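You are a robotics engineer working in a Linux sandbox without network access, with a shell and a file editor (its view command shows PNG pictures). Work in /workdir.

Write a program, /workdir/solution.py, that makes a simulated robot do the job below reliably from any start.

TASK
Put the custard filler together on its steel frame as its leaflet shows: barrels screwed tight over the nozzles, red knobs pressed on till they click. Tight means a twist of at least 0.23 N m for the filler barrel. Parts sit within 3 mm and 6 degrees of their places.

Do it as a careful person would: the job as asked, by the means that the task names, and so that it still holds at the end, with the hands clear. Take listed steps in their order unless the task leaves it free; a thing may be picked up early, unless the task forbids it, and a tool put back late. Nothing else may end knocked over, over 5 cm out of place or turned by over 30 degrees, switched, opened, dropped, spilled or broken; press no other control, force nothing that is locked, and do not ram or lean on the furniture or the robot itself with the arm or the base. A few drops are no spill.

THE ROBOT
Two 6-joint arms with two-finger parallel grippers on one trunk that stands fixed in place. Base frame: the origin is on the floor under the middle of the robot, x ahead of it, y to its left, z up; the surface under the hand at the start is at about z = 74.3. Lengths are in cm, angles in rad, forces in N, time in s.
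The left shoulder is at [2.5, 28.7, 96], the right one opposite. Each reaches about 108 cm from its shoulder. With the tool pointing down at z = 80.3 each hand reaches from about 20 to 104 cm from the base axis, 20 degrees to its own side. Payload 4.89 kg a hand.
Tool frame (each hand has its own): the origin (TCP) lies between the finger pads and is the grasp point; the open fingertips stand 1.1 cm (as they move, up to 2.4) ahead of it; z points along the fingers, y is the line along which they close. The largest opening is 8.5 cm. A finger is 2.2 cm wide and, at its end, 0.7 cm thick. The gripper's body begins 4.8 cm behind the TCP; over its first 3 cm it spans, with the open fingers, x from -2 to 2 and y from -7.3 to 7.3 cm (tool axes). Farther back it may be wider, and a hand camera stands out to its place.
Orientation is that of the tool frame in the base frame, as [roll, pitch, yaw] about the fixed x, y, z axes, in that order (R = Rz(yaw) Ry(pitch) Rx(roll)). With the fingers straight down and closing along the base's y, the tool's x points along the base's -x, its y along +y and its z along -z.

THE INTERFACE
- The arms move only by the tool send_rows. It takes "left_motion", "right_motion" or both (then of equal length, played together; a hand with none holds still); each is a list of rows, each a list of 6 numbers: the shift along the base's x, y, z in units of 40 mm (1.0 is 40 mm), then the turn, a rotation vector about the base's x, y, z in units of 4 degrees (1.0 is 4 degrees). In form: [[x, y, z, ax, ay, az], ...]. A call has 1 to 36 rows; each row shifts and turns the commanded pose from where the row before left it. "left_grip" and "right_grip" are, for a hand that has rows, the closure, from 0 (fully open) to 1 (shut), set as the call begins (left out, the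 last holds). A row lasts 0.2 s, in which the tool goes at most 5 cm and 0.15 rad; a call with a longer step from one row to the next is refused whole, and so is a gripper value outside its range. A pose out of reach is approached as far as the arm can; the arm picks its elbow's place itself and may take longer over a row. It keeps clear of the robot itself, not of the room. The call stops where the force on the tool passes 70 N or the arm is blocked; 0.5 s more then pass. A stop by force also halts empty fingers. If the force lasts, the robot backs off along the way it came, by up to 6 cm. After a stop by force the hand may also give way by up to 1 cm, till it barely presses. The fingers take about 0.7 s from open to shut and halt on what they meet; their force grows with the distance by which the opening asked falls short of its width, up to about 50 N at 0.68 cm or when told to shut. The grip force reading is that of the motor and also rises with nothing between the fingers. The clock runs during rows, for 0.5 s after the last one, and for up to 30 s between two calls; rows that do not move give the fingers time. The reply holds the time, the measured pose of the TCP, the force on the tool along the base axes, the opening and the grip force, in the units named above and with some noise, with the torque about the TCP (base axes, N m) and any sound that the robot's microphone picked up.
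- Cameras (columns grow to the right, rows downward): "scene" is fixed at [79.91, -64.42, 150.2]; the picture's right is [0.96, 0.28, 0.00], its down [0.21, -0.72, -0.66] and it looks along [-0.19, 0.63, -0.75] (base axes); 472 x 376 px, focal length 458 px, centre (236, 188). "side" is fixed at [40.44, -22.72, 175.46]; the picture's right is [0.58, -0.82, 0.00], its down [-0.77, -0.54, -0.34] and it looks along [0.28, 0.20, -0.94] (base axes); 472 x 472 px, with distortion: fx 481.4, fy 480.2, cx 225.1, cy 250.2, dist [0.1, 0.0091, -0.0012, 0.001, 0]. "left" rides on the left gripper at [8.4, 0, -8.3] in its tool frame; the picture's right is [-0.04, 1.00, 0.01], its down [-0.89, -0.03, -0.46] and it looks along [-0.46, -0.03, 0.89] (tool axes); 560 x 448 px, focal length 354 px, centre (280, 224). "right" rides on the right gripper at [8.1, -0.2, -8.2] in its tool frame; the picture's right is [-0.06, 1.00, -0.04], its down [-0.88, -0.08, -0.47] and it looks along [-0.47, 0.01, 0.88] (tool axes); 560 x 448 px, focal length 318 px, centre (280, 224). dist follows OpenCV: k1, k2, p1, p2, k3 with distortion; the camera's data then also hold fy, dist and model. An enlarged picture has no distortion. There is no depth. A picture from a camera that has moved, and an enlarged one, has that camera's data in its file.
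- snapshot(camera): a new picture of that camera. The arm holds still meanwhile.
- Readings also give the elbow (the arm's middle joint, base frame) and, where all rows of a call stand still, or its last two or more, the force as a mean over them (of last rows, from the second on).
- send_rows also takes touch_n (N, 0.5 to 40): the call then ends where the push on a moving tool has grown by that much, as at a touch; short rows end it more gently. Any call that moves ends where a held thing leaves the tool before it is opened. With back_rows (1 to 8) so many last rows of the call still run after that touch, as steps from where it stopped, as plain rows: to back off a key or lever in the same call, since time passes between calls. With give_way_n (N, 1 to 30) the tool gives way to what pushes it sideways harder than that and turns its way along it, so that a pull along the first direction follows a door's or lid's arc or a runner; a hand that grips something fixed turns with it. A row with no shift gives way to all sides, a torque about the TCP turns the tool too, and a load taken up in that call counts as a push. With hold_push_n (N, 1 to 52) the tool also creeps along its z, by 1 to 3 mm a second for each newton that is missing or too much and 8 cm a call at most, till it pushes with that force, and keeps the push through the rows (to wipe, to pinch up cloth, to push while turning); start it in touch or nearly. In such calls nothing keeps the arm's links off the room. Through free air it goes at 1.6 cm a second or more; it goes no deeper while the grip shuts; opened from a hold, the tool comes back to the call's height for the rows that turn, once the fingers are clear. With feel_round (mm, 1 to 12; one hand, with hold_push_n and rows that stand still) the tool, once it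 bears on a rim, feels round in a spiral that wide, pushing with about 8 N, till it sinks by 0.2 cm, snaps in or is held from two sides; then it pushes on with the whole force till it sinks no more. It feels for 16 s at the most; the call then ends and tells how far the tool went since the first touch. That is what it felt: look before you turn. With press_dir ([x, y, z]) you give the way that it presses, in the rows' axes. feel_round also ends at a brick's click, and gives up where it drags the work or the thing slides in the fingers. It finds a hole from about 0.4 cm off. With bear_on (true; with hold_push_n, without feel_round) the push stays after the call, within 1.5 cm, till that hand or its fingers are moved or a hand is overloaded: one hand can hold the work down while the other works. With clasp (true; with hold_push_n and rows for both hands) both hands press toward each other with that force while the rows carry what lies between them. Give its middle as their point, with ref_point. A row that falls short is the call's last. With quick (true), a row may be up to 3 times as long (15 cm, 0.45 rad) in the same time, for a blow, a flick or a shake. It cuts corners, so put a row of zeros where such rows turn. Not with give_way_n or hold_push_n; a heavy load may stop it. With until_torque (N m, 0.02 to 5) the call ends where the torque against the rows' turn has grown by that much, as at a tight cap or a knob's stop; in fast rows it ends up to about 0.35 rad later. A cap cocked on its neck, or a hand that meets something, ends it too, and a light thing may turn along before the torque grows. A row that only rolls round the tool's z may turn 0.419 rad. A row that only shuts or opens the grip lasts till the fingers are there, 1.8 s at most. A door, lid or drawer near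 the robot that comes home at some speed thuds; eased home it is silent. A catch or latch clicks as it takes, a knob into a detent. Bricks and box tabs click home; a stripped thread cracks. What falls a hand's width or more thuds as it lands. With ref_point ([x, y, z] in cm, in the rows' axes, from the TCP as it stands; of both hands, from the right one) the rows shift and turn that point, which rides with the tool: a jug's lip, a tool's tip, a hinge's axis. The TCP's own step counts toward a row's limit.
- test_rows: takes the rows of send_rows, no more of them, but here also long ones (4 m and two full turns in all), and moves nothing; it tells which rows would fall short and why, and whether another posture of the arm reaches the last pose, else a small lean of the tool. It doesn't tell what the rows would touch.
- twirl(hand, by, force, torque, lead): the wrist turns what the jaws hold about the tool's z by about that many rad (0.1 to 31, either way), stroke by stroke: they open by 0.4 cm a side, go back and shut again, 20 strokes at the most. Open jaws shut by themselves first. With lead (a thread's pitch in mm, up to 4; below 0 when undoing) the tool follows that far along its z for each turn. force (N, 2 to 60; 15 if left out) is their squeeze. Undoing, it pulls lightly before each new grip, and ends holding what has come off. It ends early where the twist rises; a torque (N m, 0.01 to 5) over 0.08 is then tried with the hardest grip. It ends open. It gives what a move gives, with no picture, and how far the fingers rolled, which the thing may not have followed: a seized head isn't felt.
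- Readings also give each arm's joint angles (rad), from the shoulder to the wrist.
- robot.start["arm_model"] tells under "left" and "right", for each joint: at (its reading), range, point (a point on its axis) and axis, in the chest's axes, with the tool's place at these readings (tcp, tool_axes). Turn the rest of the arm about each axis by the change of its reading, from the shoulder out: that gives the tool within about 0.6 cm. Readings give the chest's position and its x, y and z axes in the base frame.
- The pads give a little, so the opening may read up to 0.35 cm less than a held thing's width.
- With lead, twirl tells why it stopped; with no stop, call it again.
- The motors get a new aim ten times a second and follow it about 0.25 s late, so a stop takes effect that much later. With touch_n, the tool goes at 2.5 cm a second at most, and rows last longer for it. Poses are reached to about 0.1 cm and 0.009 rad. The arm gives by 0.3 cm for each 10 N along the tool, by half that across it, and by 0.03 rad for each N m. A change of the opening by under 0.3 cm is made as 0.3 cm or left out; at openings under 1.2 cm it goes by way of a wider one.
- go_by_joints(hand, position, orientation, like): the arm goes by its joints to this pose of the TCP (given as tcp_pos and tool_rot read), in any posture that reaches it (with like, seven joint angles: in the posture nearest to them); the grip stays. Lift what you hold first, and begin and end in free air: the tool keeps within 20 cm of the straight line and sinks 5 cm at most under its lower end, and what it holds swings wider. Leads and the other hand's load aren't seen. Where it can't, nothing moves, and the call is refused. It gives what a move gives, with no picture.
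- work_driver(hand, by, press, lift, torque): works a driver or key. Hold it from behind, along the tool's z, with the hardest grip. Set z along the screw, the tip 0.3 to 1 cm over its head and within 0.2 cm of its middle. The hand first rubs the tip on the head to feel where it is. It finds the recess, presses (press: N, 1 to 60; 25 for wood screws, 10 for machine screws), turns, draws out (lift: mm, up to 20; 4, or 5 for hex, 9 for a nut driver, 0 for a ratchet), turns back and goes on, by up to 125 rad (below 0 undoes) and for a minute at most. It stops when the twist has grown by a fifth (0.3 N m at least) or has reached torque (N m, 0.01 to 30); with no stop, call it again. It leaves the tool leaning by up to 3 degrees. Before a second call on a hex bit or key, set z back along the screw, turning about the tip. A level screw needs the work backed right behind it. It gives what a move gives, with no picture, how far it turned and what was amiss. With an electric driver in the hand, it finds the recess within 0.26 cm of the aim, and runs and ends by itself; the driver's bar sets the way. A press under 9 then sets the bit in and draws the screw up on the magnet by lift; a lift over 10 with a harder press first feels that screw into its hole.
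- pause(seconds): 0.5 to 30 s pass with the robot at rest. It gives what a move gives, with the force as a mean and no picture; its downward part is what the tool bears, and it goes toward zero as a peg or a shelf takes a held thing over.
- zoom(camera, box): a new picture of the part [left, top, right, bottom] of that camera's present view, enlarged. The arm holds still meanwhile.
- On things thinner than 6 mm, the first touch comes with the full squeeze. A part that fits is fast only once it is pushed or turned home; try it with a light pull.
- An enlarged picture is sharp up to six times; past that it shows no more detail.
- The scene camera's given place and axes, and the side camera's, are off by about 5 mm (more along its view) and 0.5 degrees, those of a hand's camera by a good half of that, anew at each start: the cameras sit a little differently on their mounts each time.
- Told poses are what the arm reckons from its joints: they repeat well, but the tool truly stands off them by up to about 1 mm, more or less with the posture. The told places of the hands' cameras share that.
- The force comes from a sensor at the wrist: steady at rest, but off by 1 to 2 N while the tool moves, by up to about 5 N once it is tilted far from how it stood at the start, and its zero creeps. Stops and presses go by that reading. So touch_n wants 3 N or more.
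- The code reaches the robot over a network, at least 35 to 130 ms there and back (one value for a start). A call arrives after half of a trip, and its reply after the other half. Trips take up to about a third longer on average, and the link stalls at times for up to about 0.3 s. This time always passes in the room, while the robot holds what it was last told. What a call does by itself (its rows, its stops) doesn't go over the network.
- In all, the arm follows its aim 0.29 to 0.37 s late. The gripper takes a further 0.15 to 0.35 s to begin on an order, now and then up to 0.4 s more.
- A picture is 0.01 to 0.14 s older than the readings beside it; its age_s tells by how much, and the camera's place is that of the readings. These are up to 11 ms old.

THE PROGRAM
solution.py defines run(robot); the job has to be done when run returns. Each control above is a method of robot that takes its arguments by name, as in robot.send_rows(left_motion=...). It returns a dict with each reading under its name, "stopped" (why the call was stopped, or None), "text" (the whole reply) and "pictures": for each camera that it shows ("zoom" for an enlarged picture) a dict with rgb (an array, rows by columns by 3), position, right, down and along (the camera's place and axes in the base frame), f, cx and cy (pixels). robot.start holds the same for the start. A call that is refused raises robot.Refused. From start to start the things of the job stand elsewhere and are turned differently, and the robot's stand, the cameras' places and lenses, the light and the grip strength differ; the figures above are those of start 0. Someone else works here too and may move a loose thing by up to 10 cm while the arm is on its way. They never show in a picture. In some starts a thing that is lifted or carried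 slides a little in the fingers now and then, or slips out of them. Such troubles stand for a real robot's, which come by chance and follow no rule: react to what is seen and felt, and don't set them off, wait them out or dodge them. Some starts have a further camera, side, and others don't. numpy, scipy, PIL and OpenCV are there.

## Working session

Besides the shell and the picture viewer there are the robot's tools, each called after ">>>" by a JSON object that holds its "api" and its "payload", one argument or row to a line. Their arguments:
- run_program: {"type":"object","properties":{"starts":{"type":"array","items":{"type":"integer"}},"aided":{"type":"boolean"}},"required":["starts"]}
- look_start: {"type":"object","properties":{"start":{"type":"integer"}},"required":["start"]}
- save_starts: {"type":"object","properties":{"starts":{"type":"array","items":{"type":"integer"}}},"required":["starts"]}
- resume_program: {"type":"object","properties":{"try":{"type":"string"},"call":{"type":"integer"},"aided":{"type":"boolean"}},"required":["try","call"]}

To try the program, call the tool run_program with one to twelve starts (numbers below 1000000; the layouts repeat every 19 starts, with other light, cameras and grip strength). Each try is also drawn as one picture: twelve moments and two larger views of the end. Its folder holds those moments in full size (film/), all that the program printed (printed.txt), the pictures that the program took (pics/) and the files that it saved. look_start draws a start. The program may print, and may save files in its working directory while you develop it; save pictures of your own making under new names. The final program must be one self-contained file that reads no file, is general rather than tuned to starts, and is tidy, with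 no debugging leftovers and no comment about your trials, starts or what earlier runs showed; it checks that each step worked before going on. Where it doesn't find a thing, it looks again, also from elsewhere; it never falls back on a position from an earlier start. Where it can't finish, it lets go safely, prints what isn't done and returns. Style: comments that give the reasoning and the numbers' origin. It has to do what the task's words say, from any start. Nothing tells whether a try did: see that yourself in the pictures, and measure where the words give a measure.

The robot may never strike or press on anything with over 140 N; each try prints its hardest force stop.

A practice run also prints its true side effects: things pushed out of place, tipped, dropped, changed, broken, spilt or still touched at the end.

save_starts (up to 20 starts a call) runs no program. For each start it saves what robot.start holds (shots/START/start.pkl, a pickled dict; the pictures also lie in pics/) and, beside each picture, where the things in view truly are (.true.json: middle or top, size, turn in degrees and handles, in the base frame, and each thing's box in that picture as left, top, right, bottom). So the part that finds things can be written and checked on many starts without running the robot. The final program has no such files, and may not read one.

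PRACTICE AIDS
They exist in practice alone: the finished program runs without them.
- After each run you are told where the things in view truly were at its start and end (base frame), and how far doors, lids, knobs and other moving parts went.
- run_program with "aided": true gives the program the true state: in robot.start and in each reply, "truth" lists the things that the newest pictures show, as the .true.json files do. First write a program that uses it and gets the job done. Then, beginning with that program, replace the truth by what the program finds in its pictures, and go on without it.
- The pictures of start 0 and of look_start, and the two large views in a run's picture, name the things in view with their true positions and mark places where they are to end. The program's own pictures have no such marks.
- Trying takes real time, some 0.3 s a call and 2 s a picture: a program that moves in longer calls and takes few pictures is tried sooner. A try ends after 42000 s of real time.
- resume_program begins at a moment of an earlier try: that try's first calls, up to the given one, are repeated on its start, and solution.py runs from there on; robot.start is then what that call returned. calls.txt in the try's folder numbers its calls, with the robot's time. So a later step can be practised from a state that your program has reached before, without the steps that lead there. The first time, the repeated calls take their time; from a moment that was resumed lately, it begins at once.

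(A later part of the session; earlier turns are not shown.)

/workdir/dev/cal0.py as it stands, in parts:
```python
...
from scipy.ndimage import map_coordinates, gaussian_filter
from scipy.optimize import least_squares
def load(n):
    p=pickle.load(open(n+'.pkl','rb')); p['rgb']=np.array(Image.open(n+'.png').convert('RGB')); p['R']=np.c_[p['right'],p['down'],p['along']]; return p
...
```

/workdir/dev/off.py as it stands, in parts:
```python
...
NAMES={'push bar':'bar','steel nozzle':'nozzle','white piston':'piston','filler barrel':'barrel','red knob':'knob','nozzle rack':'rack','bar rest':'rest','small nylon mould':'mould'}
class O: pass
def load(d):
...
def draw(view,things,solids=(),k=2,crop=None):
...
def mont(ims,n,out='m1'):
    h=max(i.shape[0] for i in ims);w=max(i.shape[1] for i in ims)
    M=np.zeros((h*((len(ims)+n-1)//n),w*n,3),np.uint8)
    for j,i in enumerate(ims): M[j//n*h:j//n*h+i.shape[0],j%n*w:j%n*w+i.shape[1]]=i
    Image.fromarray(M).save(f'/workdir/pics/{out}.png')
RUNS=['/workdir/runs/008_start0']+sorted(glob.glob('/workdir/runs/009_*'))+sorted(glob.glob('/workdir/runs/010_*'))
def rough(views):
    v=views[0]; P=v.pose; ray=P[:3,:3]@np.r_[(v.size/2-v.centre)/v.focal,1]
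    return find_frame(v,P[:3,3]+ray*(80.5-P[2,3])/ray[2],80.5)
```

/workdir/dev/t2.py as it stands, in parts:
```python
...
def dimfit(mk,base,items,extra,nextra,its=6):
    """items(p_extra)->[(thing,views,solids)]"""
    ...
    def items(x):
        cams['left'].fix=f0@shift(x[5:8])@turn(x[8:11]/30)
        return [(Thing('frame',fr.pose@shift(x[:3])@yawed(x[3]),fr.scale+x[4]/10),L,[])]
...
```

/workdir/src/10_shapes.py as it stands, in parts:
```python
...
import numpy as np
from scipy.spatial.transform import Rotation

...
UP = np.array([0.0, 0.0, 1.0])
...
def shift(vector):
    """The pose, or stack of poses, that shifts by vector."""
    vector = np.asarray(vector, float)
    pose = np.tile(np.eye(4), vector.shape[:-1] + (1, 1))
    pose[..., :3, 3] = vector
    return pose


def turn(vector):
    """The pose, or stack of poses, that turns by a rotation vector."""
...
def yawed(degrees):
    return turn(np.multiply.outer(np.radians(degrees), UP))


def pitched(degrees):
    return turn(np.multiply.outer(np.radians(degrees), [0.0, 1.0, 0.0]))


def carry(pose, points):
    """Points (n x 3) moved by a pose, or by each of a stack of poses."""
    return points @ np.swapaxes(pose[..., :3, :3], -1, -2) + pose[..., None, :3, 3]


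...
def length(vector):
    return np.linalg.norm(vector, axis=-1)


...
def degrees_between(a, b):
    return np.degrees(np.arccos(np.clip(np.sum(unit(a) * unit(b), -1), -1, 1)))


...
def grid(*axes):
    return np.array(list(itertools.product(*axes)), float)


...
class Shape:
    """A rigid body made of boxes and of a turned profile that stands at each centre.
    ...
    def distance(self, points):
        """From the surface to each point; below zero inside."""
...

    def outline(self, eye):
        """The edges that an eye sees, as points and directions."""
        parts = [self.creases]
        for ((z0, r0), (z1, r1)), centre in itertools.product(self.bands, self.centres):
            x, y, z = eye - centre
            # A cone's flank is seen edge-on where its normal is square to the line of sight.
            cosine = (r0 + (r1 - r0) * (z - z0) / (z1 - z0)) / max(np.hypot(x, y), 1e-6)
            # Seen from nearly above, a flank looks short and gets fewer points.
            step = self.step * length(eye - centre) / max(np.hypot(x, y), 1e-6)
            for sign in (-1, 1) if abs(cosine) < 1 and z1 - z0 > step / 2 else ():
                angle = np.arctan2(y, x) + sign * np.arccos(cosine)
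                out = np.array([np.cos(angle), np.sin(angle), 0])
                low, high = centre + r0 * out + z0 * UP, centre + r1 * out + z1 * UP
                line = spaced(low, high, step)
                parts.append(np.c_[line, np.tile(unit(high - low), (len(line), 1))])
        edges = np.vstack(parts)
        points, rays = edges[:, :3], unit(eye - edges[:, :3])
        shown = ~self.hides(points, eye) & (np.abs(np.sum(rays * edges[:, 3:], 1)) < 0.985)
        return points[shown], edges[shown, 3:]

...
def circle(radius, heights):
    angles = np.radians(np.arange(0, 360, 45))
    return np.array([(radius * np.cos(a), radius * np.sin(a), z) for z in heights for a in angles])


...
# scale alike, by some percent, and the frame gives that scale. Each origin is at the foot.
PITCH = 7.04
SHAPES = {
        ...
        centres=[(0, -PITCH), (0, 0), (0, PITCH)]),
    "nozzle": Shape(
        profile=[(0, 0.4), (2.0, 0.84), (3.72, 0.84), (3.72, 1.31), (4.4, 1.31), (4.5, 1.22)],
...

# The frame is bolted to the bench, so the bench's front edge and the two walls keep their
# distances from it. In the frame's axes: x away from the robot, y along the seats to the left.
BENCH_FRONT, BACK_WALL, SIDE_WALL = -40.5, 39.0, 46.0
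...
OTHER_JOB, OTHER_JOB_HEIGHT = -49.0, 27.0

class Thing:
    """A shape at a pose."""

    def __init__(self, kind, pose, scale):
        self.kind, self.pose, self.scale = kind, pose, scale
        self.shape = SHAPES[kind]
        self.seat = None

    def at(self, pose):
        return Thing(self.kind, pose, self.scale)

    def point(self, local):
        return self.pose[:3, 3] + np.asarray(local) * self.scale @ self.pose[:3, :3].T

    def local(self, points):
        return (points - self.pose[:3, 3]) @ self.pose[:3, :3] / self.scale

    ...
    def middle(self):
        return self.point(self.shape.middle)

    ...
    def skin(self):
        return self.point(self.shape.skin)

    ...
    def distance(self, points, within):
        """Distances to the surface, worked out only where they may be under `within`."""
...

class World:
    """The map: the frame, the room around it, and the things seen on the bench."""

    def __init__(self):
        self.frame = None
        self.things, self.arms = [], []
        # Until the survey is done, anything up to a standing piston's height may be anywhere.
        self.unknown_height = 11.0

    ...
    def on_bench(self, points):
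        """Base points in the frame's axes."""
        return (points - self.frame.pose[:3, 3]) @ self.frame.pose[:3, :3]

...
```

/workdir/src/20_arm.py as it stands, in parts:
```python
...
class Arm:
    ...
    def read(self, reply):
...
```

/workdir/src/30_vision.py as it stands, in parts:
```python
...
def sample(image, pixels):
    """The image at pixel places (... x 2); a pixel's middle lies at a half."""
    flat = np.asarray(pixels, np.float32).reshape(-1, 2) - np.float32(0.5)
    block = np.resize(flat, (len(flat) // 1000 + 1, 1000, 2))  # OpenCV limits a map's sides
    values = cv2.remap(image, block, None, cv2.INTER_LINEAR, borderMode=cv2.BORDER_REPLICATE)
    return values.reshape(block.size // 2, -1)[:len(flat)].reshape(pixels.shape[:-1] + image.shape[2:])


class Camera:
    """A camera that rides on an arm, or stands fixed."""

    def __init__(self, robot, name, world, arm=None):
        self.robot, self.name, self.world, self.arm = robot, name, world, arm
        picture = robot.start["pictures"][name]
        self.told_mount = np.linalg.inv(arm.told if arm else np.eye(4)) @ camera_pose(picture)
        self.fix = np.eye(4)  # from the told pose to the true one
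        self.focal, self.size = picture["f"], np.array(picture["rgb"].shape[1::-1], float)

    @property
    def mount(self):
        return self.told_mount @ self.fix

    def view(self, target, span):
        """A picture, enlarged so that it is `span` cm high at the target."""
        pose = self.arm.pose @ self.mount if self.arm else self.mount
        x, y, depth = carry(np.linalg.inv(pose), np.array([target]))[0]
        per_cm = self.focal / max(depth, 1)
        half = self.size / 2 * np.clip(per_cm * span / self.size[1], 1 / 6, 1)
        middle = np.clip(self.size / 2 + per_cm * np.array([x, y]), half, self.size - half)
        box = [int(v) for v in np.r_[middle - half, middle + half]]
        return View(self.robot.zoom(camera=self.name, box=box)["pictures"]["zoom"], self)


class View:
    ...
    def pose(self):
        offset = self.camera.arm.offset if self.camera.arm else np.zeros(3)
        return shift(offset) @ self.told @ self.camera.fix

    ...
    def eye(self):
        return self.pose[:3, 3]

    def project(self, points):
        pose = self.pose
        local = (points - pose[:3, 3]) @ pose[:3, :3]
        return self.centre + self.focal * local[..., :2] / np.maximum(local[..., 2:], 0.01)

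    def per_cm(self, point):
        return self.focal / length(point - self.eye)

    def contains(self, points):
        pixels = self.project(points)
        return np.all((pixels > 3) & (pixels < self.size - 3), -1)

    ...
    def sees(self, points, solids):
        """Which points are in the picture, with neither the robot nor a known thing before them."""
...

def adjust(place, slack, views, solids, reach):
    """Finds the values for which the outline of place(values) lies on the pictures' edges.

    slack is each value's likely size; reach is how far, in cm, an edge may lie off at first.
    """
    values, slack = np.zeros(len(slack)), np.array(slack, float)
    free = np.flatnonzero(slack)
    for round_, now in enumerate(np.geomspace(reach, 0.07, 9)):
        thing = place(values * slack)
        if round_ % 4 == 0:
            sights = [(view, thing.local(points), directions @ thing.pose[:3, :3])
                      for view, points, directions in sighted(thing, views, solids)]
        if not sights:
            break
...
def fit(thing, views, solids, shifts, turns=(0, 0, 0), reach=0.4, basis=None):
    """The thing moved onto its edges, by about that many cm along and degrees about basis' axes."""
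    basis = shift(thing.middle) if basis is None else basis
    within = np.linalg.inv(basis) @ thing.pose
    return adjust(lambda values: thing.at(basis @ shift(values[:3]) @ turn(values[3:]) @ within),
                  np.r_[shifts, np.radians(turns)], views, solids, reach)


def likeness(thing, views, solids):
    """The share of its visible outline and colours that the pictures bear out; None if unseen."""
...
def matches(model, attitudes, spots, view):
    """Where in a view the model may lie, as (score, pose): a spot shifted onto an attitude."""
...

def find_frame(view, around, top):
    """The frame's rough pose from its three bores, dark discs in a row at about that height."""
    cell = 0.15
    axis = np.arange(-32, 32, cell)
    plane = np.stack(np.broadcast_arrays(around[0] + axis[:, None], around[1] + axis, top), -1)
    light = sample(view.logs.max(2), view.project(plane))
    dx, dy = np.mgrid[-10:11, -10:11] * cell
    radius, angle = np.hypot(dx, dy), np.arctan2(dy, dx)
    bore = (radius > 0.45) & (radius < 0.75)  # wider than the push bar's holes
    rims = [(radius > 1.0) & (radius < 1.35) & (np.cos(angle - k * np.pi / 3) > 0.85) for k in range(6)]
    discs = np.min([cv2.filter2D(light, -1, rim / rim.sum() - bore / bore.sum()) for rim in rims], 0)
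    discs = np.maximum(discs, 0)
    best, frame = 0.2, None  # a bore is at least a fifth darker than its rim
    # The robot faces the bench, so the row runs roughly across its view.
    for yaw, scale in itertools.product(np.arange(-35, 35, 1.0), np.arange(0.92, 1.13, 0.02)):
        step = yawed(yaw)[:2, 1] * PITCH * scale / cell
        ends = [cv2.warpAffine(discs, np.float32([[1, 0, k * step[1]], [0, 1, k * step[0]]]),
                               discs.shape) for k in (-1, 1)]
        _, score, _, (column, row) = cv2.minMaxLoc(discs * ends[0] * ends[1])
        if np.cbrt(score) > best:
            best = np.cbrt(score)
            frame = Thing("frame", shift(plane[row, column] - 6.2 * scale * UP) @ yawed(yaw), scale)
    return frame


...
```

View /workdir/pics/m1.png

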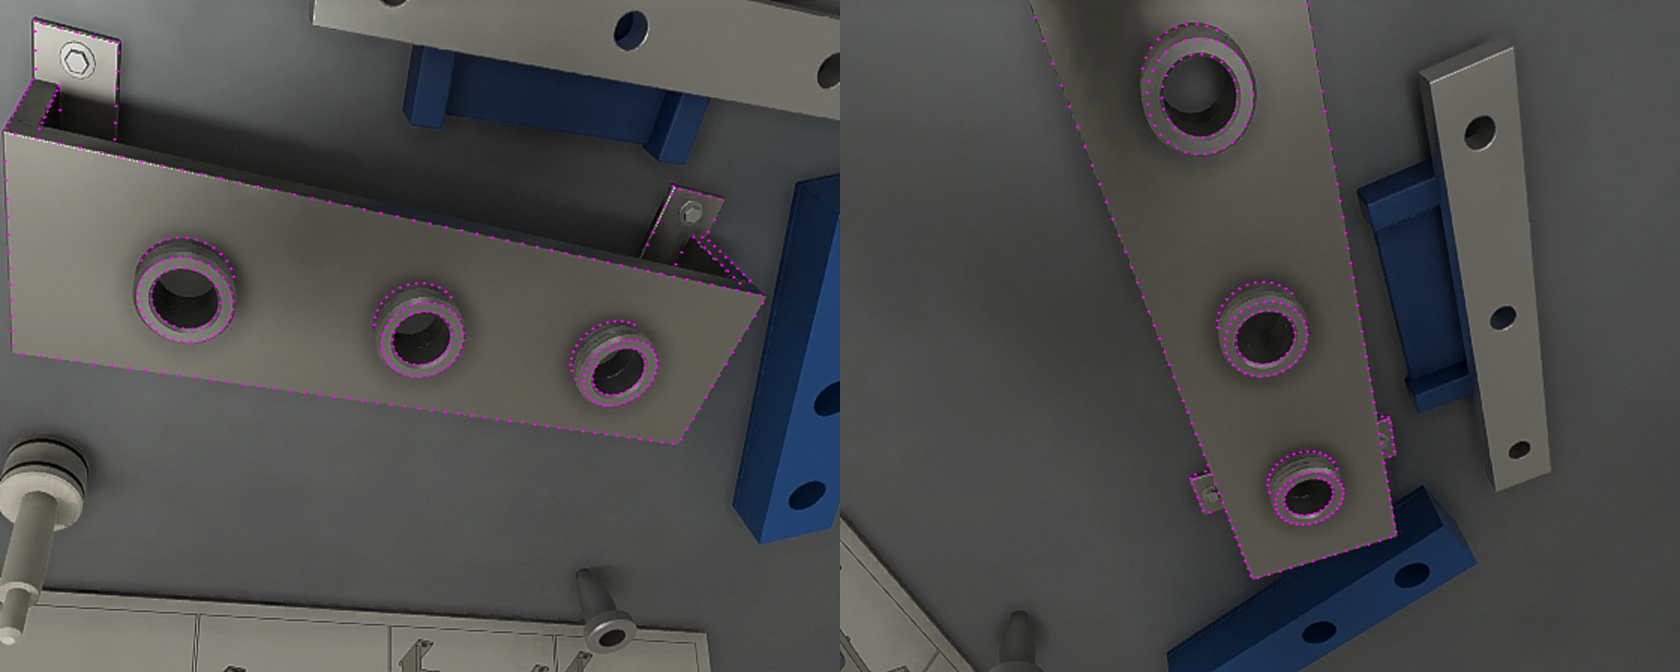

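```bash
cd /workdir && python3 - <<'E'
s=open('/workdir/src/30_vision.py').read()
s=s[:s.index("def find_frame(")]+'''def dark_discs(view, around, reach):
    """Points level with `around` where the view shows a dark disc of a bore's size."""
    cell = 0.15
    axis = np.arange(-reach, reach, cell)
    plane = around + np.stack(np.broadcast_arrays(axis[:, None], axis, 0), -1)
    light = sample(view.logs.max(2), view.project(plane))
    dx, dy = np.mgrid[-10:11, -10:11] * cell
    radius, angle = np.hypot(dx, dy), np.arctan2(dy, dx)
    bore = (radius > 0.45) & (radius < 0.8)  # wider than the push bar's holes
    rims = [(radius > 1.0) & (radius < 1.35) & (np.cos(angle - k * np.pi / 3) > 0.85) for k in range(6)]
    depth = np.min([cv2.filter2D(light, -1, rim / rim.sum() - bore / bore.sum()) for rim in rims], 0)
    return plane[(depth > 0.1) & (depth == cv2.dilate(depth, np.ones((15, 15), np.uint8)))]


def find_frame(view, around):
    """The frame's rough pose from its three bores, taken to be as high as `around`; or None."""
    discs = dark_discs(view, around, 36)
    best, frame = 0.5, None
    for right, left in itertools.permutations(discs, 2):
        middle, (x, y, _) = (right + left) / 2, (left - right) / (2 * PITCH)
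        scale = np.hypot(x, y)
        if y > 0 and 0.85 < scale < 1.18 and length(discs - middle).min() < 0.4:
            guess = Thing("frame", shift(middle - BOSS_TOP * scale * UP)
                          @ yawed(np.degrees(np.arctan2(-x, y))), scale)
            guess = fit(guess, [view], [], (0.3, 0.3, 0.5), (1, 1, 1))
            score = likeness(guess, [view], []) or 0
            if score > best:
                best, frame = score, guess.at(shift(guess.pose[:3, 3]) @ yawed(guess.yaw))
    return frame


def calibrate(frame, views):
    """Fits the frame's pose and scale together with the errors of the cameras and arms."""
    cameras = list(dict.fromkeys(view.camera for view in views))
    # The errors that the robot's data sheet names: 3 mm and 0.3 degrees for a hand's camera,
    # 5 mm and 0.5 degrees for the fixed one, 1 mm for an arm.
    slack = np.concatenate([[1, 1, 1, 2, 0.04]] + [
        np.repeat([0.3, 0.005, 0.05] if camera.arm else [0.5, 0.009, 0], 3) for camera in cameras])

    def place(values):
        for camera, (off, turned, arm_off) in zip(cameras, values[5:].reshape(-1, 3, 3)):
            camera.fix = shift(off) @ turn(turned)
            if camera.arm:
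                camera.arm.offset = arm_off
        return Thing("frame", frame.pose @ shift(values[:3]) @ yawed(values[3]), frame.scale + values[4])

    # The bores can't be mistaken for anything near them, so they give the edges' fit its start.
    pairs = []
    for view, bore in itertools.product(views, frame.shape.centres + BOSS_TOP * UP):
        pairs += [(view, bore, view.project(disc)) for disc in dark_discs(view, frame.point(bore), 4)
                  if length(disc - frame.point(bore)) < 2.5]

    def misses(values):
        moved = place(values * slack)
        return np.concatenate([0.5 * values] + [
            (view.project(moved.point(bore)) - pixel) / view.per_cm(moved.middle) / 0.1
            for view, bore, pixel in pairs])

    start = least_squares(misses, np.zeros(len(slack)), loss="soft_l1").x
    return adjust(place, slack, views, [], 0.25, start)
'''
s=s.replace("def adjust(place, slack, views, solids, reach):","def adjust(place, slack, views, solids, reach, start=0.0):")
s=s.replace("values, slack = np.zeros(len(slack)), np.array(slack, float)","values, slack = np.zeros(len(slack)) + start, np.array(slack, float)")
open('/workdir/src/30_vision.py','w').write(s)
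s=open('/workdir/src/10_shapes.py').read()
a=s.index('PITCH = 7.04'); b=s.index('    "nozzle": Shape(')
s=s[:a]+'''PITCH, BOSS_TOP = 7.04, 6.18
SHAPES = {
    "frame": Shape(
        profile=[(5.05, 1.38), (6.05, 1.38), (6.08, 1.3)], rings=[(6.085, 0.93), (BOSS_TOP, 1.29)],
        boxes=[((0, 0, 4.81), (6.34, 23.41, 0.48))]
        + [((0, side * 11.35, 2.46), (6.34, 0.71, 4.22)) for side in (-1, 1)]
        + [((0, side * 10.555, 0.175), (9.23, 2.21, 0.35)) for side in (-1, 1)],
        centres=[(0, -PITCH), (0, 0), (0, PITCH)]),
'''+s[b:]
s=s.replace("from scipy.spatial.transform","from scipy.optimize import least_squares\nfrom scipy.spatial.transform")
s=s.replace('''    @property
    def tilt(self):''','''    @property
    def yaw(self):
        return np.degrees(np.arctan2(self.pose[1, 0], self.pose[0, 0]))

    @property
    def tilt(self):''')
open('/workdir/src/10_shapes.py','w').write(s)
s=open('/workdir/dev/off.py').read()
s=s.replace("(80.5-P[2,3])/ray[2],80.5)","(80.5-P[2,3])/ray[2])")
s+='''def loadcal(d):
    world,cams,views,T=load(d); P,s,C=pickle.load(open('/workdir/dev/cal/'+os.path.basename(d),'rb'))
    world.frame=Thing('frame',P,s)
    for n,(f,o) in C.items():
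        cams[n].fix=f
        if cams[n].arm: cams[n].arm.offset=o
    return world,cams,views,T
def truething(t,scale):
    k=NAMES[t['name']]; R=yawed(t['yaw'])@pitched(t['tilt']) if k=='barrel' else yawed(t['yaw'])
    return Thing(k,shift(t['centre'])@R@shift(-SHAPES[k].middle*scale),scale)
'''
open('/workdir/dev/off.py','w').write(s)
E
mkdir -p dev/cal; cat > dev/t1.py <<'E'
from off import *
for d in RUNS[int(sys.argv[1])::2]:
    world,cams,views,T=load(d); t=time.time()
    fr=rough(views)
    fr=calibrate(fr,views)
    kn=[t for t in T if t['name']=='red knob'][0]; bar=[t for t in T if t['name']=='push bar'][0]
    print(f"{d[-3:]} s {fr.scale:.4f} bar {max(bar['size'])/fr.scale:.2f} tab {kn['foot_top_z'][0]-fr.pose[2,3]:.2f} off {cams['right'].arm.offset-cams['left'].arm.offset} like {likeness(fr,views,[]):.2f} min {min(likeness(fr,[v],[]) for v in views if v.tag=='cal'):.2f}",round(time.time()-t,1),flush=True)
    pickle.dump((fr.pose,fr.scale,{n:(c.fix,c.arm and c.arm.offset) for n,c in cams.items()}),open('/workdir/dev/cal/'+os.path.basename(d),'wb'))
if sys.argv[1]=='0':
  for n in NAMES: print([t for t in T if t['name']==n][:1])
E
cat > dev/par.sh <<'E'
#!/bin/bash
cd /workdir/dev; export OMP_NUM_THREADS=1 OPENBLAS_NUM_THREADS=1; s=$1; shift; (python3 $s 0 "$@" > /tmp/a.txt 2>&1 &  python3 $s 1 "$@" > /tmp/b.txt 2>&1; wait); cat /tmp/a.txt /tmp/b.txt
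E
chmod +x dev/par.sh; dev/par.sh t1.py
```

```text
rt0 s 1.0050 bar 18.21 tab 0.01 off [-0.   -0.03 -0.12] like 0.91 min 0.81 2.1
rt2 s 1.0574 bar 18.16 tab -0.01 off [-0. -0. -0.] like 0.93 min 0.83 1.2
rt4 s 1.0120 bar 18.18 tab 0.08 off [-0.  0. -0.] like 0.93 min 0.90 1.2
rt6 s 1.0468 bar 18.15 tab 0.04 off [ 0.04  0.02 -0.05] like 0.93 min 0.85 2.0
rt8 s 1.0524 bar 18.15 tab -0.02 off [ 0. -0. -0.] like 0.94 min 0.92 1.1
t10 s 0.9871 bar 18.24 tab -0.01 off [-0.06  0.05 -0.02] like 0.94 min 0.84 2.3
t12 s 1.0191 bar 18.15 tab -0.01 off [-0.06  0.04 -0.05] like 0.94 min 0.87 2.1
t14 s 1.0351 bar 18.16 tab 0.04 off [-0.07 -0.03 -0.01] like 0.94 min 0.85 2.0
t16 s 1.0196 bar 18.14 tab -0.02 off [-0.01 -0.04 -0.18] like 0.92 min 0.87 2.1
t18 s 1.0494 bar 18.20 tab -0.03 off [-0.02  0.07  0.01] like 0.88 min 0.77 2.2
t23 s 1.0125 bar 18.17 tab 0.01 off [-0.01 -0.02 -0.09] like 0.94 min 0.89 2.1
[{'name': 'push bar', 'centre': [57.7, 35.8, 75.1], 'size': [18.4, 2.7, 1.1], 'yaw': 87.0, 'tilt': 0, 'foot_top_z': [74.6, 75.7]}]
[{'name': 'steel nozzle', 'centre': [55.6, 62.3, 75.4], 'size': [2.7, 2.6, 4.6], 'yaw': 147.0, 'tilt': 0, 'foot_top_z': [73.1, 77.7]}]
[{'name': 'white piston', 'centre': [48.4, 29.7, 77.8], 'size': [3.0, 3.0, 9.4], 'yaw': 21.0, 'tilt': 0, 'foot_top_z': [73.1, 82.5]}]
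[{'name': 'filler barrel', 'centre': [44.7, 50.9, 75.2], 'size': [4.3, 4.3, 7.4], 'yaw': -80.0, 'tilt': 93, 'foot_top_z': [72.8, 77.5]}]
[{'name': 'red knob', 'centre': [41.5, 25.3, 74.1], 'size': [2.3, 2.3, 2.0], 'yaw': -161.0, 'tilt': 0, 'foot_top_z': [73.1, 75.1]}]
[{'name': 'nozzle rack', 'centre': [61.5, 56.8, 74.6], 'size': [3.8, 17.1, 3.0], 'yaw': -63.0, 'tilt': 0, 'foot_top_z': [73.1, 76.2]}]
[{'name': 'bar rest', 'centre': [56.9, 37.8, 73.8], 'size': [9.0, 4.4, 1.4], 'yaw': -77.0, 'tilt': 0, 'foot_top_z': [73.1, 74.6]}]
[{'name': 'small nylon mould', 'centre': [72.3, 3.1, 74.9], 'size': [5.6, 5.9, 3.5], 'yaw': -37.0, 'tilt': 0, 'foot_top_z': [73.1, 76.6]}]
rt1 s 1.0175 bar 18.18 tab -0.01 off [-0.  0.  0.] like 0.95 min 0.91 1.2
rt3 s 1.0387 bar 18.20 tab 0.00 off [ 0. -0. -0.] like 0.93 min 0.82 1.2
rt5 s 1.0394 bar 18.18 tab 0.01 off [-0.  0.  0.] like 0.95 min 0.92 1.2
rt7 s 1.0627 bar 18.26 tab 0.04 off [-0. -0.  0.] like 0.94 min 0.86 1.3
rt9 s 1.0263 bar 18.22 tab 0.04 off [-0. -0.  0.] like 0.94 min 0.89 1.2
t11 s 1.0152 bar 18.12 tab 0.04 off [-0.04  0.    0.04] like 0.94 min 0.83 2.1
t13 s 0.9984 bar 18.23 tab 0.05 off [ 0.02  0.04 -0.08] like 0.91 min 0.81 2.1
t15 s 0.9901 bar 18.18 tab 0.01 off [ 0.04 -0.13 -0.  ] like 0.94 min 0.87 2.0
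t17 s 1.0158 bar 18.21 tab -0.04 off [-0.01 -0.01 -0.06] like 0.92 min 0.73 2.1
t20 s 1.0171 bar 18.19 tab -0.05 off [-0.03  0.03  0.03] like 0.94 min 0.88 2.0
t27 s 1.0522 bar 18.15 tab -0.10 off [ 0.07 -0.1  -0.  ] like 0.94 min 0.86 2.2
```

```bash
cd /workdir && cat > dev/t3.py <<'E'
from off import *
ims=[]
D=[loadcal(RUNS[i]) for i in (15,12,14)]
for kind in ('piston','nozzle','barrel','knob','mould','rest'):
    C=[]
    for world,cams,views,T in D:
        for t in T:
            if NAMES[t['name']]!=(kind if kind!='rest' else 'bar'): continue
            th=truething(t,world.frame.scale)
            for v in views:
                if v.sees(th.skin,[world.frame]).all(): C.append((v.per_cm(th.middle),th,v,views,world))
    C.sort(key=lambda c:-c[0])
    for _,th,v,views,world in (C[0],C[3]):
        th=fit(th,views,[world.frame],(.1,.1,0),(0,0,1),.15)
        ims.append(cv2.resize(draw(v,[th],k=3,crop=2.1*th.radius if kind!='rest' else 13),(400,400),interpolation=cv2.INTER_AREA))
mont(ims,4)
E
cd dev; python3 t3.py
```

```text
(no output)
```

View /workdir/pics/m1.png

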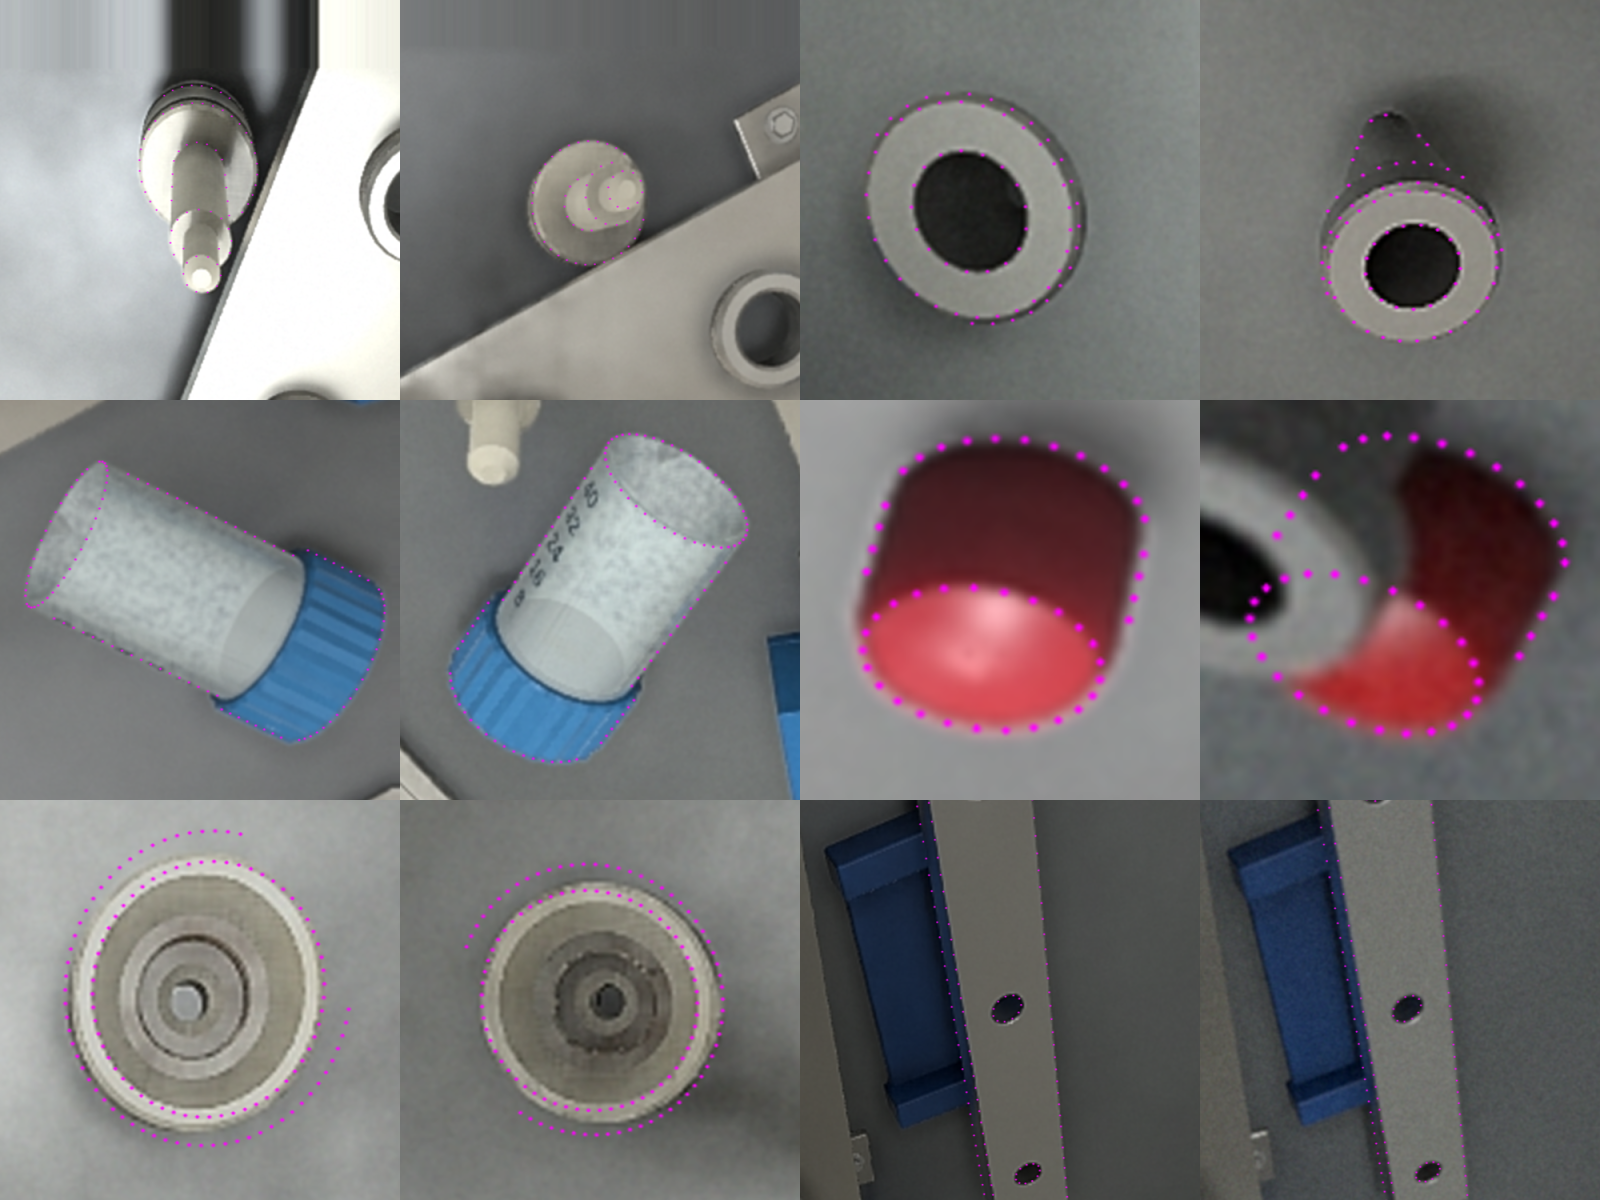

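```bash
cd /workdir && cat > dev/t4.py <<'E'
from t2 import *
def G(f):
    def mk(p):
        g=O(); g.__dict__.update(p); return f(g)
    return mk
M={'piston':(dict(R=1.5,o1=.5,o2=.72,o3=1.75,o4=1.97,hr=1.46,hz=2.45,rod=.65,sz=7.33,pin=.37,pz=9.05,fz=.12),G(lambda g:Shape(profile=[(0,1.36),(.15,g.R),(2.35,g.R),(g.hz,g.hr),(g.hz,g.rod),(g.sz,g.rod),(g.sz,g.pin),(g.pz,g.pin),(9.3,.2)],rings=[(g.fz,g.R),(g.o1,g.R),(g.o2,g.R),(g.o3,g.R),(g.o4,g.R),(g.hz,g.hr),(g.hz,g.rod),(g.sz,g.rod),(g.pz,g.pin)]))),
'nozzle':(dict(tip=.4,cz=2.,st=.84,fz=3.72,R=1.31,tr=1.22,tz=4.5,h=.69,hz=4.5),G(lambda g:Shape(profile=[(0,g.tip),(g.cz,g.st),(g.fz,g.st),(g.fz,g.R),(4.35,g.R),(4.42,1.22)],rings=[(0,g.tip),(g.fz,g.R),(g.tz,g.tr),(g.hz,g.h)]))),
'knob':(dict(R=1.13,fz=.06,tr=1.,tz=1.72),G(lambda g:Shape(profile=[(g.fz,g.R),(1.4,g.R),(g.tz,g.tr),(1.9,.6),(2,0)],rings=[(g.fz,g.R),(g.tz,g.tr)]))),
'barrel':(dict(R=2.11,cz=2.02,cr=2.08,r=1.86,m=1.58,fr=2.06,L=7.3,lr=1.86),G(lambda g:Shape(profile=[(0,g.fr),(.1,g.R),(g.cz-.1,g.R),(g.cz,g.cr),(g.cz,g.r),(g.L-.2,g.r),(g.L,g.lr)],rings=[(0,g.m),(0,g.fr),(g.cz,g.cr),(g.cz,g.r),(g.L,g.lr)]))),
'mould':(dict(R=2.62,z=3.45,r=2.25),G(lambda g:Shape(profile=[(0,2.5),(g.z,g.R)],rings=[(g.z,g.R),(g.z,g.r)]))),
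'bar':(dict(L=18.2,W=2.63,H=1.12,h=.44,hz=1.12,b=0.),G(lambda g:Shape(boxes=[((0,0,(g.H+g.b)/2),(g.L,g.W,g.H-g.b))],rings=[(g.H,g.h)],centres=[(-PITCH,0),(0,0),(PITCH,0)]))),
'rack':(dict(L=16.9,W=3.76,H=3.,h=.9,p=5.6),G(lambda g:Shape(boxes=[((0,0,g.H/2),(g.W,g.L,g.H))],rings=[(g.H,g.h)],centres=[(0,-g.p),(0,0),(0,g.p)]))),
'rest':(dict(L=8.9,W=4.35,H=1.42,pw=1.1,bw=3.9,bh=.4),G(lambda g:Shape(boxes=[((0,0,g.bh/2),(g.L-.1,g.bw,g.bh))]+[((s*(g.L-g.pw)/2,0,g.H/2),(g.pw,g.W,g.H)) for s in(-1,1)]))),
}
D=[loadcal(RUNS[i]) for i in (15,12,14,16,10,4,9,5)]
for kind in list(M)[int(sys.argv[1])::2]:
    base,mk=M[kind]; SHAPES[kind]=mk(base); C=[]
    for world,cams,views,T in D:
        for t in T:
            if NAMES[t['name']]!=kind or (t['tilt'] and kind!='barrel'): continue
            th=truething(t,world.frame.scale)
            if kind not in('bar','barrel'): th.pose[2,3]=world.bench
            vs=[v for v in views if v.sees(th.skin,[world.frame]).mean()>.8]
            vs=sorted(vs,key=lambda v:-v.per_cm(th.middle))[:5]
            if vs: C.append((sum(v.per_cm(th.middle)**2 for v in vs),th,vs,[world.frame]))
    C=[list(c[1:]) for c in sorted(C,key=lambda c:-c[0])[:8]]
    for it in range(3):
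        for c in C: c[0]=fit(c[0],c[1],c[2],(.1,.1,.1*(kind in('bar','barrel'))),(0,0,1*(kind in('bar','barrel','rest','rack'))),.12)
        p,S=dimfit(mk,base,lambda x:C,[],0,3); base=dict(zip(base,p)); SHAPES[kind]=mk(base)
    print(kind,len(C),{k:round(float(v),3) for k,v in base.items()},np.array([likeness(*c) for c in C]),flush=True)
E
dev/par.sh t4.py; ls runs/003_start0/pics runs/004_start0/pics | head -70 | tr '\n' ' '
```

```text
piston 8 {'R': 1.501, 'o1': 0.5, 'o2': 0.804, 'o3': 1.864, 'o4': 1.864, 'hr': 1.503, 'hz': 2.545, 'rod': 0.649, 'sz': 7.312, 'pin': 0.375, 'pz': 9.066, 'fz': 0.113} [0.92 0.93 0.86 0.86 0.92 0.84 0.94 0.91]
knob 8 {'R': 1.088, 'fz': 0.102, 'tr': 0.988, 'tz': 1.743} [0.95 0.93 0.97 0.94 0.76 0.89 0.92 0.91]
mould 8 {'R': 2.648, 'z': 3.479, 'r': 2.289} [0.59 0.59 0.51 0.81 0.6  0.6  0.64 0.5 ]
rack 8 {'L': 16.863, 'W': 3.733, 'H': 3.006, 'h': 0.874, 'p': 5.629} [0.98 0.99 0.98 0.96 0.98 0.94 0.98 0.93]
nozzle 8 {'tip': 0.415, 'cz': 2.027, 'st': 0.831, 'fz': 3.809, 'R': 1.309, 'tr': 1.226, 'tz': 4.498, 'h': 0.673, 'hz': 4.519} [0.92 0.8  0.95 0.97 0.82 0.85 0.79 0.71]
barrel 8 {'R': 2.145, 'cz': 2.03, 'cr': 2.076, 'r': 1.855, 'm': 1.579, 'fr': 2.017, 'L': 7.298, 'lr': 1.845} [0.85 0.85 0.92 0.85 0.74 0.86 0.76 0.72]
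bar 8 {'L': 18.168, 'W': 2.612, 'H': 1.109, 'h': 0.473, 'hz': 1.12, 'b': 0.03} [0.95 0.96 0.97 0.98 0.98 0.9  1.   1.  ]
rest 8 {'L': 8.938, 'W': 4.34, 'H': 1.346, 'pw': 1.081, 'bw': 3.937, 'bh': 0.454} [0.27 0.44 0.35 0.39 0.42 0.26 0.45 0.39]
runs/003_start0/pics: 000_left.json 000_left.png 000_right.json 000_right.png 000_scene.json 000_scene.png 000_side.json 000_side.png 001_left.json 001_left.png 004_zoom.json 004_zoom.png 006_zoom.json 006_zoom.png 009_zoom.json 009_zoom.png 012_zoom.json 012_zoom.png 014_zoom.json 014_zoom.png 017_zoom.json 017_zoom.png 019_zoom.json 019_zoom.png 024_zoom.json 024_zoom.png 027_zoom.json 027_zoom.png 029_zoom.json 029_zoom.png 032_zoom.json 032_zoom.png 034_zoom.json 034_zoom.png 037_zoom.json 037_zoom.png 039_zoom.json 039_zoom.png 044_zoom.json 044_zoom.png 048_zoom.json 048_zoom.png 052_zoom.json 052_zoom.png 055_zoom.json 055_zoom.png 059_zoom.json 059_zoom.png 063_zoom.json 063_zoom.png 068_zoom.json 068_zoom.png 072_zoom.json 072_zoom.png 075_zoom.json 075_zoom.png 081_zoom.json 081_zoom.png 084_zoom.json 084_zoom.png 087_zoom.json 087_zoom.png 089_zoom.json 089_zoom.png 091_zoom.json 091_zoom.png  runs/004_start0/pics: 000_left.json 
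```

```bash
cd /workdir && python3 - <<'E'
s=open('/workdir/src/10_shapes.py').read()
a=s.index('    "nozzle": Shape('); b=s.index('# The frame is bolted to the bench')
s=s[:a]+'''    "nozzle": Shape(
        profile=[(0, 0.41), (2.0, 0.84), (3.75, 0.84), (3.75, 1.31), (4.4, 1.31), (4.5, 1.22)],
        rings=[(0, 0.41), (3.78, 1.31), (4.5, 1.225), (4.5, 0.68)],
        marks={"plain": circle(1.0, [4.5])}),
    "barrel": Shape(
        profile=[(0, 2.03), (0.1, 2.13), (1.93, 2.13), (2.03, 2.08), (2.03, 1.855), (7.3, 1.85)],
        rings=[(0, 1.58), (0, 2.03), (2.03, 2.08), (2.03, 1.855), (7.3, 1.85)],
        marks={"blue": circle(2.13, [0.5, 1.4]), "plain": circle(1.85, [6.0])}),
    "piston": Shape(
        profile=[(0, 1.38), (0.12, 1.5), (2.53, 1.5), (2.53, 0.65), (7.31, 0.65), (7.31, 0.375),
                 (9.07, 0.375), (9.28, 0.2)],
        rings=[(z, 1.5) for z in (0.12, 0.6, 0.8, 1.78, 1.98, 2.53)] + [(7.31, 0.65), (9.07, 0.375)],
        marks={"plain": circle(1.2, [2.53])}),
    "knob": Shape(
        profile=[(0, 1.04), (0.08, 1.11), (1.4, 1.11), (1.74, 0.99), (1.9, 0.6), (1.98, 0.0)],
        rings=[(0.08, 1.11), (1.74, 0.99)],
        marks={"red": np.vstack([circle(1.11, [0.8]), circle(0.6, [0, 1.9])])}),
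    "bar": Shape(
        boxes=[((0, 0, 0.56), (2.62, 18.18, 1.12))], rings=[(1.12, 0.46)],
        centres=[(0, -PITCH), (0, 0), (0, PITCH)],
        marks={"plain": grid((-0.7, 0.7), (-8, -5, -2, 2, 5, 8), [1.12])}),
    "rack": Shape(
        boxes=[((0, 0, 1.5), (3.74, 16.87, 3.0))],
        marks={"blue": np.vstack([grid((-1.3, 1.3), (-7.6, -3, 3, 7.6), [3.0]),
                                  grid((-1.87, 1.87), (-7.6, -3, 3, 7.6), [1.5])])}),
    "rest": Shape(
        boxes=[((0, 0, 0.22), (3.94, 6.8, 0.44))]
        + [((0, side * 3.93, 0.7), (4.34, 1.08, 1.4)) for side in (-1, 1)],
        marks={"blue": np.vstack([grid((-1.7, 1.7), (-2, 0, 2), [0.44]),
                                  grid((-1.9, 1.9), (-3.9, 3.9), [1.4])])}),
    "mould": Shape(
        profile=[(0, 2.8), (3.2, 2.8), (3.48, 2.65)], rings=[(3.48, 2.65), (3.48, 2.29)],
        marks={"plain": circle(2.5, [3.48])}),
    # The leaflet's board, from its lower edge up; it leans back on a stand.
    "leaflet": Shape(boxes=[((0.15, 0, 14.7), (0.3, 40.5, 29.4))], step=0.6),
}

'''+s[b:]
a=s.index("# The frame is bolted to the bench"); b=s.index("class Thing:"); c=s.index("class World:")
room=s[a:b]; world=s[c:]
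s=s[:a]+"\n"+s[b:c].rstrip()+"\n"
s=s.replace('''    def outline(self, eye):
        points, directions = self.shape.outline(self.local(eye))''','''    def overlaps(self, other):
        return (length(self.middle - other.middle) < self.radius + other.radius and min(
            a.distance(np.vstack([b.skin, b.middle]), 0).min() for a, b in ((self, other), (other, self))) < -0.3)

    def resting(self, turned, height=0.0):
        """The pose in which it rests at that height, so turned, with its middle over the origin."""
        thing = self.at(turned)
        return shift([-thing.middle[0], -thing.middle[1], height - thing.skin[:, 2].min()]) @ turned

    def outline(self, eye):
        points, directions = self.shape.outline(self.local(eye))''')
open('/workdir/src/10_shapes.py','w').write(s)
open('/workdir/src/35_world.py','w').write('''

# ------------------------------------------------------------------------------------- map

'''+room.rstrip()+'''

# For each kind, in the order of the search (large things first, since they hide small ones):
# how many there are, its usual ways to rest and the ways after a fall, each as (tilt, height).
KINDS = {
    "rack": (1, [(0, 0), (90, 0)], []),
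    "bar": (1, [(0, 1.4), (0, 0)], [(90, 0)]),
    "barrel": (3, [(93, 0)], [(0, 0), (180, 0)]),
    "rest": (1, [(0, 0)], []),
    "mould": (6, [(0, 0)], []),
    "piston": (3, [(0, 0)], [(90, 0)]),
    "nozzle": (3, [(0, 0)], [(77, 0), (180, 0)]),
    "knob": (3, [(0, 0)], [(90, 0), (129, 0), (180, 0)]),
}
PARTS = ("nozzle", "barrel", "piston", "bar", "knob")
LIKELY = 0.55  # a thing that is there shows at least this share of its outline


'''+world+'''
    def refit(self, thing, views, reach=0.4):
        """A resting thing moved onto its edges in the views, and its likeness there."""
        solids = self.solids(but=[thing])
        views = [view for view in views if view.contains(thing.skin[::5]).any()]
        views = sorted(views, key=lambda view: -view.per_cm(thing.middle)
                       * view.sees(thing.skin[::5], solids).mean() ** 2)[:4]
        upright = bool(thing.shape.bands) and abs(thing.axis[2]) > 0.999
        found = fit(thing, views, solids, (1, 1, 0.04), (0, 0, 0 if upright else 6), reach)
        score = likeness(found, views, solids)
        if score and thing.kind in PARTS and not upright and len(views) > 1:
            # It may lie on or against something, which only several views can tell.
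            leaning = fit(found, views, solids, (0.5, 0.5, 0.5), (8, 8, 8), reach)
            leaning_score = likeness(leaning, views, solids) or 0
            if leaning_score > score + 0.08 and leaning.skin[:, 2].min() > self.bench - 0.2:
                return leaning, leaning_score - 0.08
        return found, score

    def attitudes(self, model, ways):
        """Resting poses at yaws so close that the thing's ends lie within 0.3 cm of one."""
        for tilt, height in ways:
            span = 180 if model.shape.boxes else 360 if tilt % 180 else 1
            for yaw in np.arange(0, span, np.degrees(0.6 / model.radius)):
                yield model.resting(yawed(yaw) @ pitched(tilt), height * model.scale)

    def search(self, model, attitudes, spots, views, wanted):
        """Puts up to `wanted` things like the model on the map, the best borne out first."""
        guesses = [match for view in views for match in matches(model, attitudes, spots, view)]
        tried, found = [], []
        for _, pose in sorted(guesses, key=lambda match: -match[0])[:1500]:
            guess = model.at(pose)
            alike = [other for other in tried if length(other.middle - guess.middle) < 0.3 * guess.radius
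                     and degrees_between(other.axis, guess.axis) < 30]
            if alike or any(guess.overlaps(other) for other in self.solids()):
                continue
            tried.append(guess)
            thing, score = self.refit(guess, views)
            found += [(score, thing)] if score else []
            if len(found) >= 12 + 3 * wanted:
                break
        for score, thing in sorted(found, key=lambda pair: -pair[0]):
            if wanted and score > LIKELY and not any(thing.overlaps(other) for other in self.solids()):
                self.things.append(thing)
                wanted -= 1

    def missing(self, kind):
        return KINDS[kind][0] - sum(thing.kind == kind for thing in self.things)

    def find_leaflet(self, views):
        """Maps the leaflet, which leans back by 30 degrees somewhere behind the frame."""
        spots = carry(self.frame.pose, grid(np.arange(8, 30, 0.35), np.arange(-25, 25, 0.35), [0]))
        attitudes = yawed(self.frame.yaw + np.arange(-12, 12, 1.5)) @ pitched(30)
        self.search(Thing("leaflet", np.eye(4), self.frame.scale), attitudes, spots, views, 1)

    def find_missing(self, views, fallen=False):
        """Searches the views for whatever the map lacks."""
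        spots = carry(self.frame.pose, grid(np.arange(BENCH_FRONT, BACK_WALL, 0.35),
                                            np.arange(OTHER_JOB - 4, SIDE_WALL, 0.35), [0]))
        for kind, (_, usual, unusual) in KINDS.items():
            if self.missing(kind):
                model = Thing(kind, np.eye(4), self.frame.scale)
                attitudes = list(self.attitudes(model, usual + unusual * fallen))
                self.search(model, attitudes, spots, views, self.missing(kind))
''')
s=open('/workdir/dev/off.py').read()
s=s.replace("else yawed(t['yaw'])\n","else yawed(t['yaw']-90*(k in('bar','rest')))\n")
open('/workdir/dev/off.py','w').write(s)
E
cat > dev/t5.py <<'E'
from off import *
sel=[RUNS[int(i)] for i in sys.argv[3:]] or RUNS
LOG=[]
_r=World.refit
def rf(self,t,v,reach=.4):
    a=_r(self,t,v,reach); LOG.append(a); return a
World.refit=rf
for d in sel[int(sys.argv[1])::2]:
    world,cams,views,T=loadcal(d); t=time.time(); LOG.clear()
    V=[v for v in views if v.tag!='cal']
    world.find_leaflet(V); world.find_missing(V,sys.argv[2]=='1'); s=f"{d[-3:]} {time.time()-t:.0f}s"
    for k in ['leaflet']+list(KINDS):
        got=[x for x in world.things if x.kind==k]; tr=[np.array(x['centre']) for x in T if NAMES[x['name']]==k]
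        sc=[b for a,b in LOG if a in got]; rej=[b for a,b in LOG if a.kind==k and b and not any(a.overlaps(g) for g in got)]
        err=max([min(length(g.middle-c) for c in tr) for g in got]+[0]) if tr and k!='mould' else 0
        s+=f" |{k[:3]}{len(got)} {min(sc+[1])*100:.0f}/{max(rej+[0])*100:.0f}"+(f" e{err:.1f}" if err>.2 else '')
        if k=='leaflet' and got: s+=f" {world.on_bench(got[0].pose[:3,3])[:2].round(1)} {got[0].yaw-world.frame.yaw:.1f}"
    print(s,flush=True)
    pickle.dump([(x.kind,x.pose,x.scale) for x in world.solids()],open('/workdir/dev/cal/map_'+os.path.basename(d),'wb'))
    if d==sel[0]: mont([draw(v,world.things,world.solids(),k=1) for v in V[:1]+V[4:9]],3)
E
dev/par.sh t5.py 0 12 15 18 3
```

```text
t12 52s |lea1 78/78 [18.2 -0.2] 4.2 |rac1 97/47 |bar1 98/68 |bar3 74/42 |res0 100/39 |mou6 59/57 |pis3 84/52 |noz3 90/98 |kno3 93/0
t18 56s |lea1 90/90 [17. -0.] -0.6 |rac1 96/41 |bar1 86/72 |bar3 70/45 |res1 65/41 |mou6 62/60 |pis3 81/31 |noz3 87/96 |kno3 86/0
t15 47s |lea1 57/57 [18.5 -5.4] -1.1 |rac1 97/40 |bar1 98/41 |bar2 80/52 |res1 59/26 e0.4 |mou3 57/54 |pis3 90/35 |noz3 84/95 |kno3 91/0
rt3 41s |lea1 67/67 [18.4  5.5] -0.3 |rac1 98/11 |bar1 97/73 |bar3 79/44 |res0 100/13 |mou4 84/29 |pis1 76/48 |noz3 96/100 |kno3 93/0
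```

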